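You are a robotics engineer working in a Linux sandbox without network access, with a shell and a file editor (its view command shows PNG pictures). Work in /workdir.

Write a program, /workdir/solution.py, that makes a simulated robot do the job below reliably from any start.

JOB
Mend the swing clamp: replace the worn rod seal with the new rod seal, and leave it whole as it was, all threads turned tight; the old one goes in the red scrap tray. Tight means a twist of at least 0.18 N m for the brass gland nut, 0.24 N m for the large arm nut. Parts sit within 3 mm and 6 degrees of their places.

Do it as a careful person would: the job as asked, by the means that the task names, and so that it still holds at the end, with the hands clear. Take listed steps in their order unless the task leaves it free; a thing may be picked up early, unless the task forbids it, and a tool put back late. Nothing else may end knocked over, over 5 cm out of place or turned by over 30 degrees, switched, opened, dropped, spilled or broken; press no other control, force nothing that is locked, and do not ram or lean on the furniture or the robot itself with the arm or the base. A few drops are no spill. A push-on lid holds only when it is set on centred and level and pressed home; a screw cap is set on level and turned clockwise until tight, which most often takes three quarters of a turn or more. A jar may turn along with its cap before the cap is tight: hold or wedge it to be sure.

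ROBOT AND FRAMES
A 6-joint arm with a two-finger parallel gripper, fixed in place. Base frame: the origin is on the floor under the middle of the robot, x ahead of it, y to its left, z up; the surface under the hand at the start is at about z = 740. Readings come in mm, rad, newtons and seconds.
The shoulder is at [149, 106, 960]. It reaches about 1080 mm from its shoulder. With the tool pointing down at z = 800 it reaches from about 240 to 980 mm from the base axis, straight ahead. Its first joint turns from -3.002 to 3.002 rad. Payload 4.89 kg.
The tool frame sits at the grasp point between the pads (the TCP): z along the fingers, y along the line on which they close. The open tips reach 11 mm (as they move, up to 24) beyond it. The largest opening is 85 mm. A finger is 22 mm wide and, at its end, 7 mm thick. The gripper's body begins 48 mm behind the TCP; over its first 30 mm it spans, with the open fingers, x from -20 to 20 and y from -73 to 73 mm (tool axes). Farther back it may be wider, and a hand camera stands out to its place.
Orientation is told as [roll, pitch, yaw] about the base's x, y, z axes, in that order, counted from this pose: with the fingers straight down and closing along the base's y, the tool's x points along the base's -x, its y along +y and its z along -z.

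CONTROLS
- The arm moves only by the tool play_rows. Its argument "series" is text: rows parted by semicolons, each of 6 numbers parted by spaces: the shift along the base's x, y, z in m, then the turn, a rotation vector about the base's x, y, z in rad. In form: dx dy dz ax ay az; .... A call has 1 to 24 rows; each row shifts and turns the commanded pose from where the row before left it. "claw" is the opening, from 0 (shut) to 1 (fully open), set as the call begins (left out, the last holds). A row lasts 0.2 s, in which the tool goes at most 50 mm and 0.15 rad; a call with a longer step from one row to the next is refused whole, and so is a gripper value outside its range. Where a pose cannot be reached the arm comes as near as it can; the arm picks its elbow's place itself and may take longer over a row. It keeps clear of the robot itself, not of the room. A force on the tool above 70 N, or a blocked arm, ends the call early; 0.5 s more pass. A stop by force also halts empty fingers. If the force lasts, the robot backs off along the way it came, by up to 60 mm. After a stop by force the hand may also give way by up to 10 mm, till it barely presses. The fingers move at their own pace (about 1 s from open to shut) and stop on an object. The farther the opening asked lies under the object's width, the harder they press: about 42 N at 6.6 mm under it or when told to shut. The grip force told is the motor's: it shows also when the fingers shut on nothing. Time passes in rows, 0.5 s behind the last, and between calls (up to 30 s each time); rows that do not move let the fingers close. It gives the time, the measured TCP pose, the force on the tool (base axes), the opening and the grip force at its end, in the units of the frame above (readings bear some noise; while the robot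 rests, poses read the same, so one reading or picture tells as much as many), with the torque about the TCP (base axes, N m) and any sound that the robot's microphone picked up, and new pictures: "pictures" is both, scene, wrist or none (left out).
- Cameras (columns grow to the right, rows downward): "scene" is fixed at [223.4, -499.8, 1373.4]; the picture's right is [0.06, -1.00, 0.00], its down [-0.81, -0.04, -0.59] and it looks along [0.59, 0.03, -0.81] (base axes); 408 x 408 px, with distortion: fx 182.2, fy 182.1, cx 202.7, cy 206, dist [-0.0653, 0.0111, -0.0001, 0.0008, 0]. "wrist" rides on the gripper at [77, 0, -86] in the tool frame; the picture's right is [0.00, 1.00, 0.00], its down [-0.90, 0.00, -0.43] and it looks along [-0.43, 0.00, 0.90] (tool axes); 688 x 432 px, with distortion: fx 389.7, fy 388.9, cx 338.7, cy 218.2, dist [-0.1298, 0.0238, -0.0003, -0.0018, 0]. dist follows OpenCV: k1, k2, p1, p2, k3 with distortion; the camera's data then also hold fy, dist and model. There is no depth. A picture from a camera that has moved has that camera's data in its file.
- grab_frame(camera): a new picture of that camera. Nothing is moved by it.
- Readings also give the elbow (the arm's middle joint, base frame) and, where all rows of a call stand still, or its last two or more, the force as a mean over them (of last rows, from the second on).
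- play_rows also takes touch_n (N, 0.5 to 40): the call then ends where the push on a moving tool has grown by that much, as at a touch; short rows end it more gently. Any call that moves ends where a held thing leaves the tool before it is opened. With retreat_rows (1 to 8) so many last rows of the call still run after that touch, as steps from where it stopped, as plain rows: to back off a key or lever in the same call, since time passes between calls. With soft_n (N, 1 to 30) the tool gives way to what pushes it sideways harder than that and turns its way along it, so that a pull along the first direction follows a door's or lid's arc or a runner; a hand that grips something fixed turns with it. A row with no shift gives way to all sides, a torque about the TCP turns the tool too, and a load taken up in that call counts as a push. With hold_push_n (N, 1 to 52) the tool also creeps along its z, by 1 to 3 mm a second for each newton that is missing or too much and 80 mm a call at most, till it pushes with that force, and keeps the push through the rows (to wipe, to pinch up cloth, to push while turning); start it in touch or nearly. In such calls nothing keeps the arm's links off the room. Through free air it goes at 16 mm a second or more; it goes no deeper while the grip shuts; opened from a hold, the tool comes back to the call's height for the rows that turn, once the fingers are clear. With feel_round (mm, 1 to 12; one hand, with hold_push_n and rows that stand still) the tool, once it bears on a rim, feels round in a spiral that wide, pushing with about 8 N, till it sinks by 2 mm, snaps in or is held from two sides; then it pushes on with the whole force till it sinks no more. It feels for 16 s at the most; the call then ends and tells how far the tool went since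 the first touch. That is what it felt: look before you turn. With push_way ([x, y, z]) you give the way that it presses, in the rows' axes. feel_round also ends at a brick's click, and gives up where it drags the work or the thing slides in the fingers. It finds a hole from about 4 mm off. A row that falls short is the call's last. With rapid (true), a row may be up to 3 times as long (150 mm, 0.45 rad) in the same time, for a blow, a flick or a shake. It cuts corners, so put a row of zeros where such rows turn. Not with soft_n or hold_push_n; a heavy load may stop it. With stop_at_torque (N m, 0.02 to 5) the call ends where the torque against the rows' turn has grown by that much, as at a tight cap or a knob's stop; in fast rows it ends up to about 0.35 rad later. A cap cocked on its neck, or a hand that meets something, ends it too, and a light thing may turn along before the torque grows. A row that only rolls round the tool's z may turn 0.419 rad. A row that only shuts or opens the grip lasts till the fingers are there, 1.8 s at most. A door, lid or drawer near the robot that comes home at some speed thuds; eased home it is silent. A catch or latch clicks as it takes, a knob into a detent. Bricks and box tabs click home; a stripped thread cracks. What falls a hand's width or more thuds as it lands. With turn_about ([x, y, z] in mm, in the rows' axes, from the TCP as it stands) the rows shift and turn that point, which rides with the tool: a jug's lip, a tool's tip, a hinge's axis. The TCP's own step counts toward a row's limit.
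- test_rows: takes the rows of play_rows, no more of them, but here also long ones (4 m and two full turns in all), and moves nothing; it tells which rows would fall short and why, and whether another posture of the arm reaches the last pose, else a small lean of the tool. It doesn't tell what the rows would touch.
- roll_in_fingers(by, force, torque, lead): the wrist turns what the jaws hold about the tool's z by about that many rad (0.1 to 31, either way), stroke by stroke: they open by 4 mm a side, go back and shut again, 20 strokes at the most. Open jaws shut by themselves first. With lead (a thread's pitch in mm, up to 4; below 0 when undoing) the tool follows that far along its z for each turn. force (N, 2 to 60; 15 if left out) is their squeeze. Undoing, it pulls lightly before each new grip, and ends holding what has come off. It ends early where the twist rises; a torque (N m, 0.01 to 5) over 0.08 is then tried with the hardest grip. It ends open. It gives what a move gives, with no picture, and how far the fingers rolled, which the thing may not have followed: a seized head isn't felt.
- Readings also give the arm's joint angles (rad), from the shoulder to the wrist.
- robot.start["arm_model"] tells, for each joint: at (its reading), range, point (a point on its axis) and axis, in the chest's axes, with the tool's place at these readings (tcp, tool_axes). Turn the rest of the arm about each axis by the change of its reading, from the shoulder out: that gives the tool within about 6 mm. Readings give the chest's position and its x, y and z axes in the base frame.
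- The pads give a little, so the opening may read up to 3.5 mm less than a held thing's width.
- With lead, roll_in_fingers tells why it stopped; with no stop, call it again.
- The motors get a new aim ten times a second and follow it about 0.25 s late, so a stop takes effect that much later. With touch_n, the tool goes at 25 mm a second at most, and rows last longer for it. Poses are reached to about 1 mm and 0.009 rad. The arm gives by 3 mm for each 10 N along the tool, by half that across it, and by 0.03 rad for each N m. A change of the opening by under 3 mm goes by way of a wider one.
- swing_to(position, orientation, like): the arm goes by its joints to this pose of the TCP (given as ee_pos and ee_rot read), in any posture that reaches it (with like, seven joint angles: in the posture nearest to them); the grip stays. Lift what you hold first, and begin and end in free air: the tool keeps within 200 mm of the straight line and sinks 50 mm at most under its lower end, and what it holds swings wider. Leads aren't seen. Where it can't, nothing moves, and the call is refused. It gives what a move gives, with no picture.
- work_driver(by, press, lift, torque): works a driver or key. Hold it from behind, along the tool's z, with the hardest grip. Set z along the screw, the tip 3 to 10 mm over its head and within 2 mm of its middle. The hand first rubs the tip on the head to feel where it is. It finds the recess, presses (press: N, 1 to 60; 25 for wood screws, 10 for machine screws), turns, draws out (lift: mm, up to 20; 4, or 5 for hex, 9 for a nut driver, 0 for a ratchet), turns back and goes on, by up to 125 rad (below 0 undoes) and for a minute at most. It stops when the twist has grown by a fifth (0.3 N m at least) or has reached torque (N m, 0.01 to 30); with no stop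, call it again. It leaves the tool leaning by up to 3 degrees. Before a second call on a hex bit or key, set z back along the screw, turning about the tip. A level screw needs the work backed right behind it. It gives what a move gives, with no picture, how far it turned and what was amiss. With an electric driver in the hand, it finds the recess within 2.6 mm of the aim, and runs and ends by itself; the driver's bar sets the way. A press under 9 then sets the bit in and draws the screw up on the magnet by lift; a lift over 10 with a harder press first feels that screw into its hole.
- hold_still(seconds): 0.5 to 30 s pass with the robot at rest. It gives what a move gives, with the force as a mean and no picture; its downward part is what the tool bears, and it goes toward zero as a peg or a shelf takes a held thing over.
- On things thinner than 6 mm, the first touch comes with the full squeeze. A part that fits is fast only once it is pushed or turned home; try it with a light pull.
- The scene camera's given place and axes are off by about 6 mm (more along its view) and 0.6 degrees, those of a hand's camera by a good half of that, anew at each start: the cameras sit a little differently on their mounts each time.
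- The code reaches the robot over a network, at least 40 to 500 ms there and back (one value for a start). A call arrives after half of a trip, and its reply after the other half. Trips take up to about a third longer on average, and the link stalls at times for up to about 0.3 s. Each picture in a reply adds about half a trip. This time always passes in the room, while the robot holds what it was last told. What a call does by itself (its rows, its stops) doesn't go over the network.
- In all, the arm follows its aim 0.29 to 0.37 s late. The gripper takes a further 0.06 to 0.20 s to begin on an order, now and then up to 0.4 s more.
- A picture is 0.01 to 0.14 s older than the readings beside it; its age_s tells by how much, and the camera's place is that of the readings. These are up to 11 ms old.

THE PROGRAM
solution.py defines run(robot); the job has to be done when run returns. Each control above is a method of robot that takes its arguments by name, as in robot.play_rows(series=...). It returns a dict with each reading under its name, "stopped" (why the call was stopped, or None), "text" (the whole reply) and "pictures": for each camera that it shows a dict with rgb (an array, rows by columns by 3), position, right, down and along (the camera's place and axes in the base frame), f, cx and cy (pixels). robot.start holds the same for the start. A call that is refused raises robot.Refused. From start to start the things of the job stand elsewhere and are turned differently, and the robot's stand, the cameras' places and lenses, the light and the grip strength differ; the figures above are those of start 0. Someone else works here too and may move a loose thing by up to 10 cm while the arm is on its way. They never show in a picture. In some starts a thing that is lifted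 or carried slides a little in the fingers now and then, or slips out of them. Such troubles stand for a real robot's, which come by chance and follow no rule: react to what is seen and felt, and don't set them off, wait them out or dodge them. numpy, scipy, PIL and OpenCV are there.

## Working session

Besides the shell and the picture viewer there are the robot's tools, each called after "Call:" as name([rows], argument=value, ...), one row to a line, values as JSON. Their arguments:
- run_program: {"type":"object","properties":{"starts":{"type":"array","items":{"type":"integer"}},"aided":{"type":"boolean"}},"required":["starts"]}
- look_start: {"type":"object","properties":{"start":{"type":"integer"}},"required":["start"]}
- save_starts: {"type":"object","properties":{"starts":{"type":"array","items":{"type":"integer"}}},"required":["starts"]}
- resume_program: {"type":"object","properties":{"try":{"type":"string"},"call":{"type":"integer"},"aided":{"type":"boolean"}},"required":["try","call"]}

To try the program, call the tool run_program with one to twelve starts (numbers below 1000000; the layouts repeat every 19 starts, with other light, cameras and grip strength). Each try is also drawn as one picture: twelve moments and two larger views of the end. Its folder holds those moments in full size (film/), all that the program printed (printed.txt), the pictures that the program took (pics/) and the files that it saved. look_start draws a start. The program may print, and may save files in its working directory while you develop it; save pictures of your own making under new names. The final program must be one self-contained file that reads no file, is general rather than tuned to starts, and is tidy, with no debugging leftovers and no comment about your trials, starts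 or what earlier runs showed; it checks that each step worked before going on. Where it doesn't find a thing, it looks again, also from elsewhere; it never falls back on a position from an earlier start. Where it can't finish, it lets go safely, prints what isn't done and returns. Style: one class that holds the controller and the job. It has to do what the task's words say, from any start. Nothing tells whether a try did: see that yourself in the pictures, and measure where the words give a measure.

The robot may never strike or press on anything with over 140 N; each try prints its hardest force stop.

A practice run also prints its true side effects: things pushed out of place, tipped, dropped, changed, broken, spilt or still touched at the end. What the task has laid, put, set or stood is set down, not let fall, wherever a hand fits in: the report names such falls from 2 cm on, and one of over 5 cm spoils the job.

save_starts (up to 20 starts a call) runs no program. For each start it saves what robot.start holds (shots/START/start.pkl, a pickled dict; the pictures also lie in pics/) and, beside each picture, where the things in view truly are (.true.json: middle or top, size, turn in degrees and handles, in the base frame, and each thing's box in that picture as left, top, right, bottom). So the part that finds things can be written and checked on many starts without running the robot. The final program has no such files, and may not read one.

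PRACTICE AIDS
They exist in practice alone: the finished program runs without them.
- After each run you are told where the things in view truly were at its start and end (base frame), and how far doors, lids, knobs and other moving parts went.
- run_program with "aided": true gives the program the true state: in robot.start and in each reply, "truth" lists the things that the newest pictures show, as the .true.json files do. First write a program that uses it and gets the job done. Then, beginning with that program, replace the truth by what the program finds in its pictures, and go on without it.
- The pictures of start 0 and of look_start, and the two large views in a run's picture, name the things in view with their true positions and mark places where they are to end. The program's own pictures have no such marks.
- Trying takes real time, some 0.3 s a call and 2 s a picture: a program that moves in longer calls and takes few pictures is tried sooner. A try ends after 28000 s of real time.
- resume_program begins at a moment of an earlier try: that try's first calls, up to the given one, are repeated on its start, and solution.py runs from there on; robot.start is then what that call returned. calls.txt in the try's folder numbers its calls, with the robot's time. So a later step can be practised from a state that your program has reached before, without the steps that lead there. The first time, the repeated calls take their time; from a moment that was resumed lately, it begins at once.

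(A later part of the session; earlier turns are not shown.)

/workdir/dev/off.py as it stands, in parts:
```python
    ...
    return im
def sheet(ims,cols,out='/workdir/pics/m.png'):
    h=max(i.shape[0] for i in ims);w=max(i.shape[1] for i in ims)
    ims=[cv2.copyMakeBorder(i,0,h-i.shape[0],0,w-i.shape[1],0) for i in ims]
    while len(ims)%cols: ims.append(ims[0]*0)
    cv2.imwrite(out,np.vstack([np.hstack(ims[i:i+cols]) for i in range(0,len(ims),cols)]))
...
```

View /workdir/runs/034_start104/film.png

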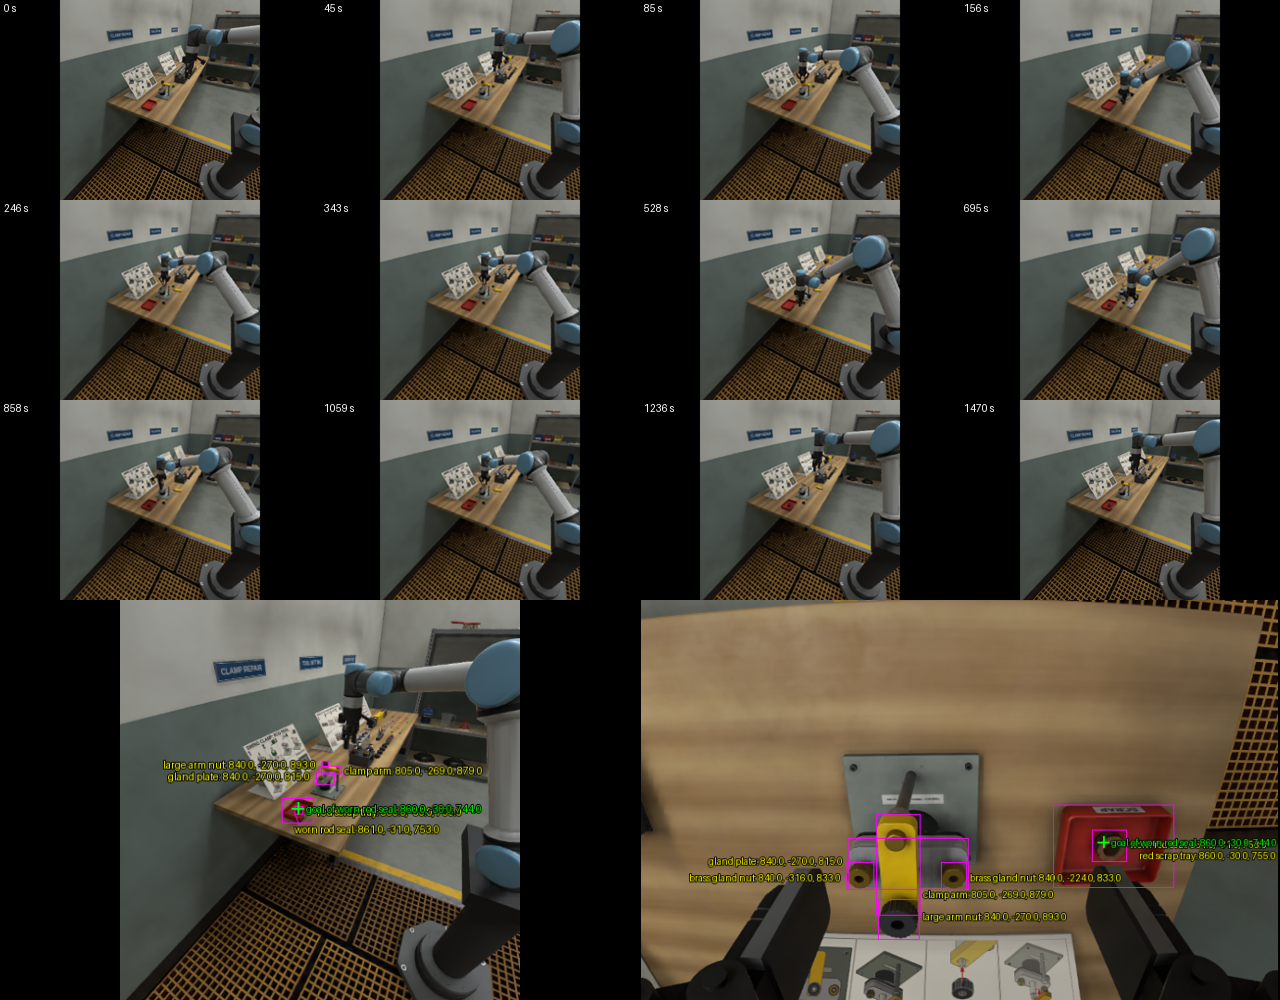

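```bash
cd /workdir && cat > dev/cs.py <<'E'
import sys,glob,cv2,numpy as np,re
# cs.py run first_call last_call [cols] [scale]: contact sheet of the program's own pictures
run,a,b=sys.argv[1],int(sys.argv[2]),int(sys.argv[3]); cols=int(sys.argv[4]) if len(sys.argv)>4 else 4; k=float(sys.argv[5]) if len(sys.argv)>5 else .55
T={int(l.split()[0]):l.split()[1] for l in open(f'/workdir/runs/{run}/calls.txt')}
ims=[]
for f in sorted(glob.glob(f'/workdir/runs/{run}/pics/*_wrist.png')):
    n=int(f.split('/')[-1].split('_')[0])
    if a<=n<=b:
        im=cv2.resize((255*(cv2.imread(f)/255.)**.8).astype(np.uint8),None,fx=k,fy=k,interpolation=cv2.INTER_AREA)
        cv2.putText(im,f'{n} t={T.get(n)}',(3,12),0,.45,(0,255,255),1,cv2.LINE_AA); ims.append(im)
ims=ims[:24]
while len(ims)%cols: ims.append(ims[0]*0)
cv2.imwrite('/workdir/pics/m.png',np.vstack([np.hstack(ims[i:i+cols]) for i in range(0,len(ims),cols)]))
E
for s in 104 106 111 108; do echo $s $(ls runs/034_start$s/pics | grep wrist.png | cut -c1-3 | tr '\n' ' '); done; cat runs/034_start104/pics/003_wrist.json | head -c 700; python3 dev/cs.py 034_start104 610 700
```

```text
104 000 003 007 012 017 021 026 030 036 040 045 050 083 095 105 120 188 203 269 282 291 302 311 322 327 334 344 351 358 365 373 380 389 397 403 407 418 541 548 554 567 660 667 673 685 690 693 696 699 706 716 725 731 735 744 800 804
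106 000 003 010 014 019 023 026 031 035 041 047 053 085 103 112 127 195 210 277 281 285 289 296 307 319 326 333 339 347 354 360 367 374 387 397 409 414 421 431 440 445 448 451 454 462 475 479 483 487 492 496 500 505 508 513 519 523 527 530 536 540 544 549 553 557 561 565 569 573 578 582 586 591 597 601 605 609 613 617 623 627 632 637 641 645 648 654 657 662 667 671 675 680 684 689 694 700 703 707 712 715 720 724 729 735 739 743 747 751
111 000 005 009 012 016 021 025 028 033 037 042 048 085 089 092 096 103 116 132 135 138 142 150 163 175 183 196 261 265 277 340 353 357 360 363 371 382 393 403 413 424 435 440 448 457 466 471 478 488 494 500 506 513 519 525
108 000 004 009 013 016 020 024 028 032 037 042 048 081 092 100 114 183 199 265 277 287 298 308 321 326 333 346 349 353 357 365 375 384 389 396 404 410 419 428 433 437 449 545 552 556 568 663 670 676 691 694 697 700 707 717 724 729 733 743 804 808
{"position": [708.2, -221.6, 1204.5], "right": [-0.0005, 1.0, -0.0009], "down": [0.9026, 0.0008, 0.4305], "along": [0.4305, -0.0006, -0.9026], "f": 389.7, "cx": 338.7, "cy": 218.2, "fy": 388.9, "dist": [-0.1298, 0.0238, -0.0003, -0.0018, 0], "model": "radial", "age_s": 0.114}
```

View /workdir/pics/m.png

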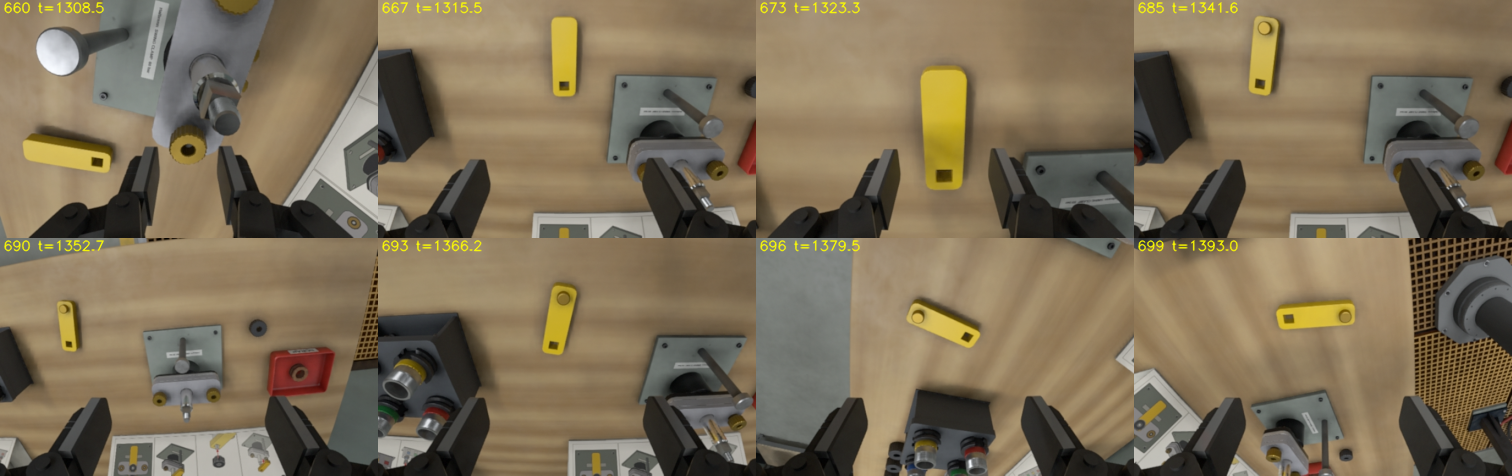

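```bash
cd /workdir && python3 dev/cs.py 034_start106 397 530 5 0.45 && cp pics/m.png pics/m1.png && python3 dev/cs.py 034_start111 424 500 4 0.55 && cp pics/m.png pics/m2.png
```

```text
(no output)
```

View /workdir/pics/m1.png

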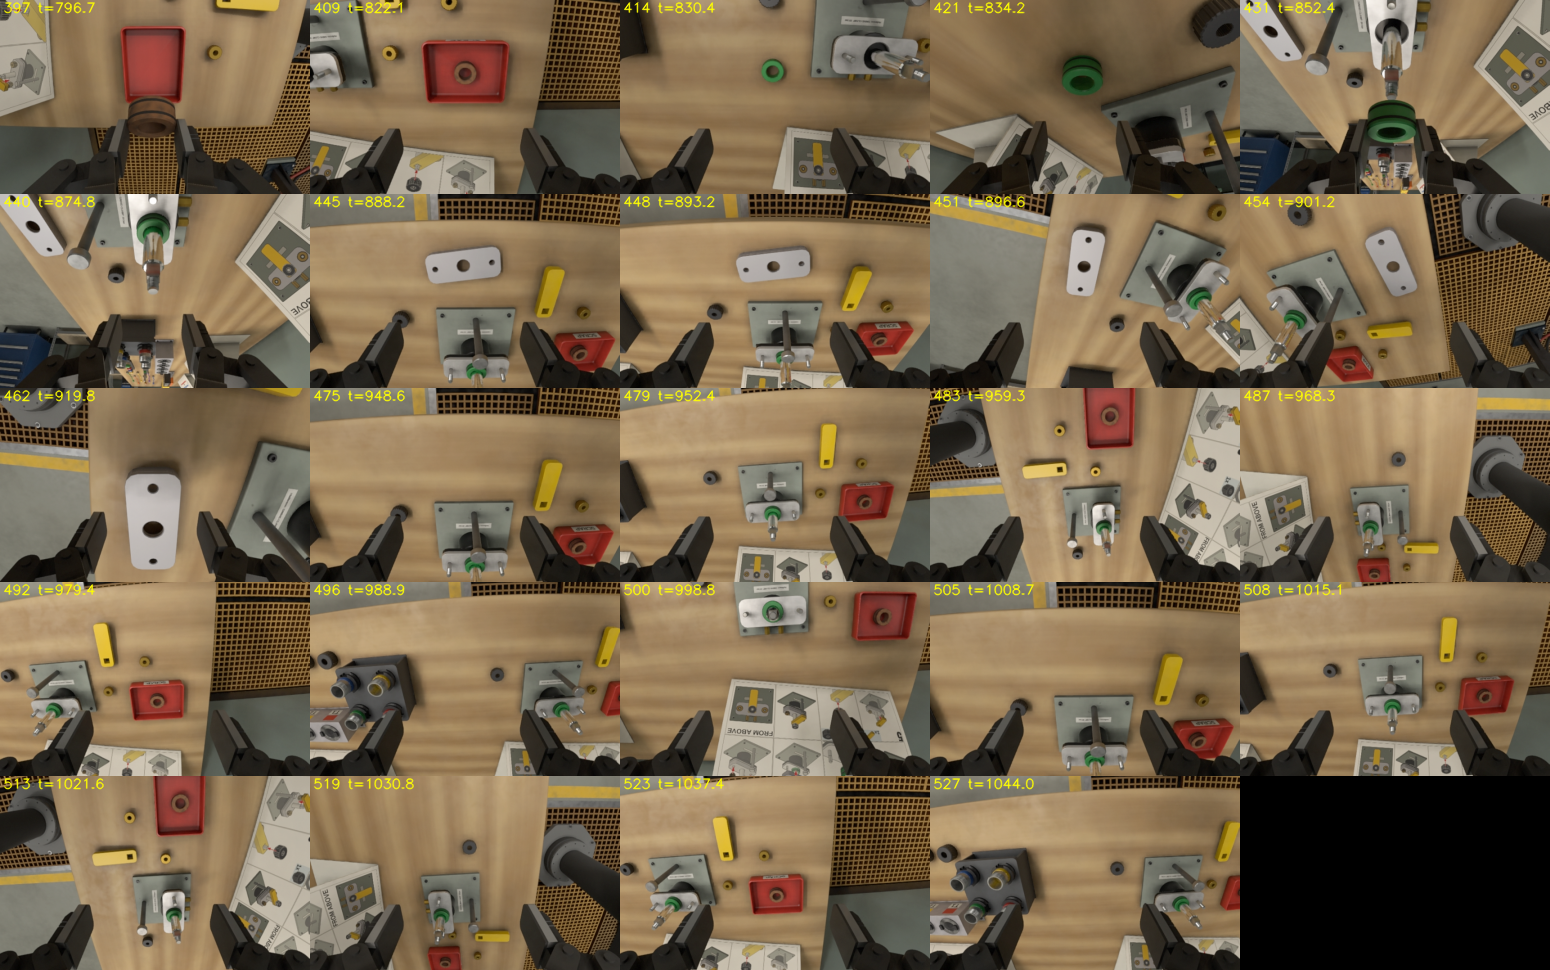

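View /workdir/pics/m2.png

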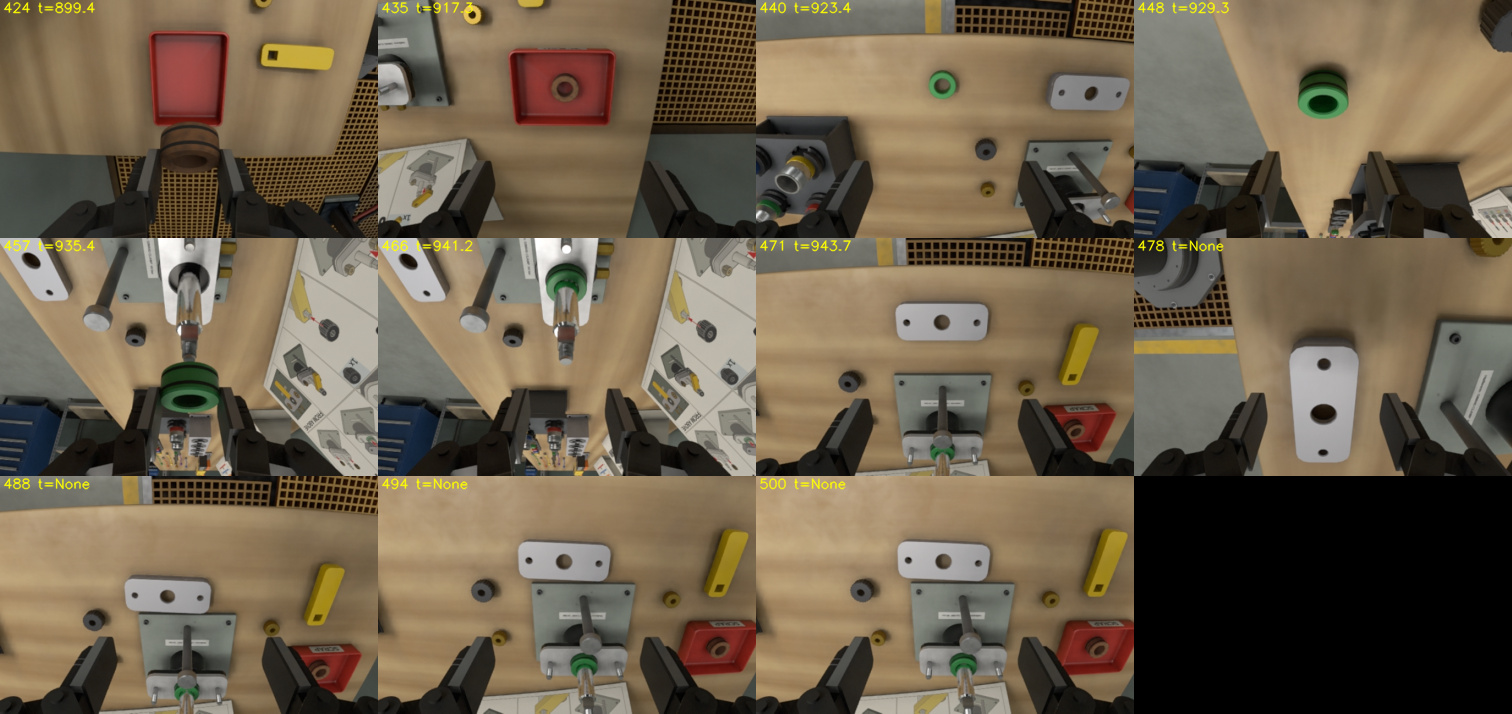

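```bash
cd /workdir && python3 dev/cs.py 034_start106 277 387 5 0.45 && cp pics/m.png pics/m1.png && python3 dev/cs.py 034_start108 670 743 4 0.5 && cp pics/m.png pics/m2.png; ls runs/034_start106/film; sed -n '455,480p' runs/034_start106/calls.txt | tr '\n' ';'
```

```text
00_0s.png
01_33s.png
02_85s.png
03_139s.png
04_220s.png
05_311s.png
06_477s.png
07_658s.png
08_820s.png
09_961s.png
10_1187s.png
11_1361s.png
455 902.1 s play_rows;456 904.7 s test_rows;457 908.2 s play_rows;458 909.4 s play_rows;459 910.7 s play_rows;460 911.6 s play_rows;461 914.3 s test_rows;462 919.8 s play_rows;463 920.7 s play_rows;464 921.9 s play_rows;465 922.8 s play_rows;466 925.7 s test_rows;467 930.2 s play_rows;468 931.5 s play_rows;469 932.3 s play_rows;470 935.2 s test_rows;471 940.1 s play_rows;472 941.4 s play_rows;473 942.3 s play_rows;474 945.0 s test_rows;475 948.6 s play_rows;476 949.5 s play_rows;477 952.2 s test_rows;478 952.3 s test_rows;479 952.4 s test_rows;480 955.6 s play_rows;
```

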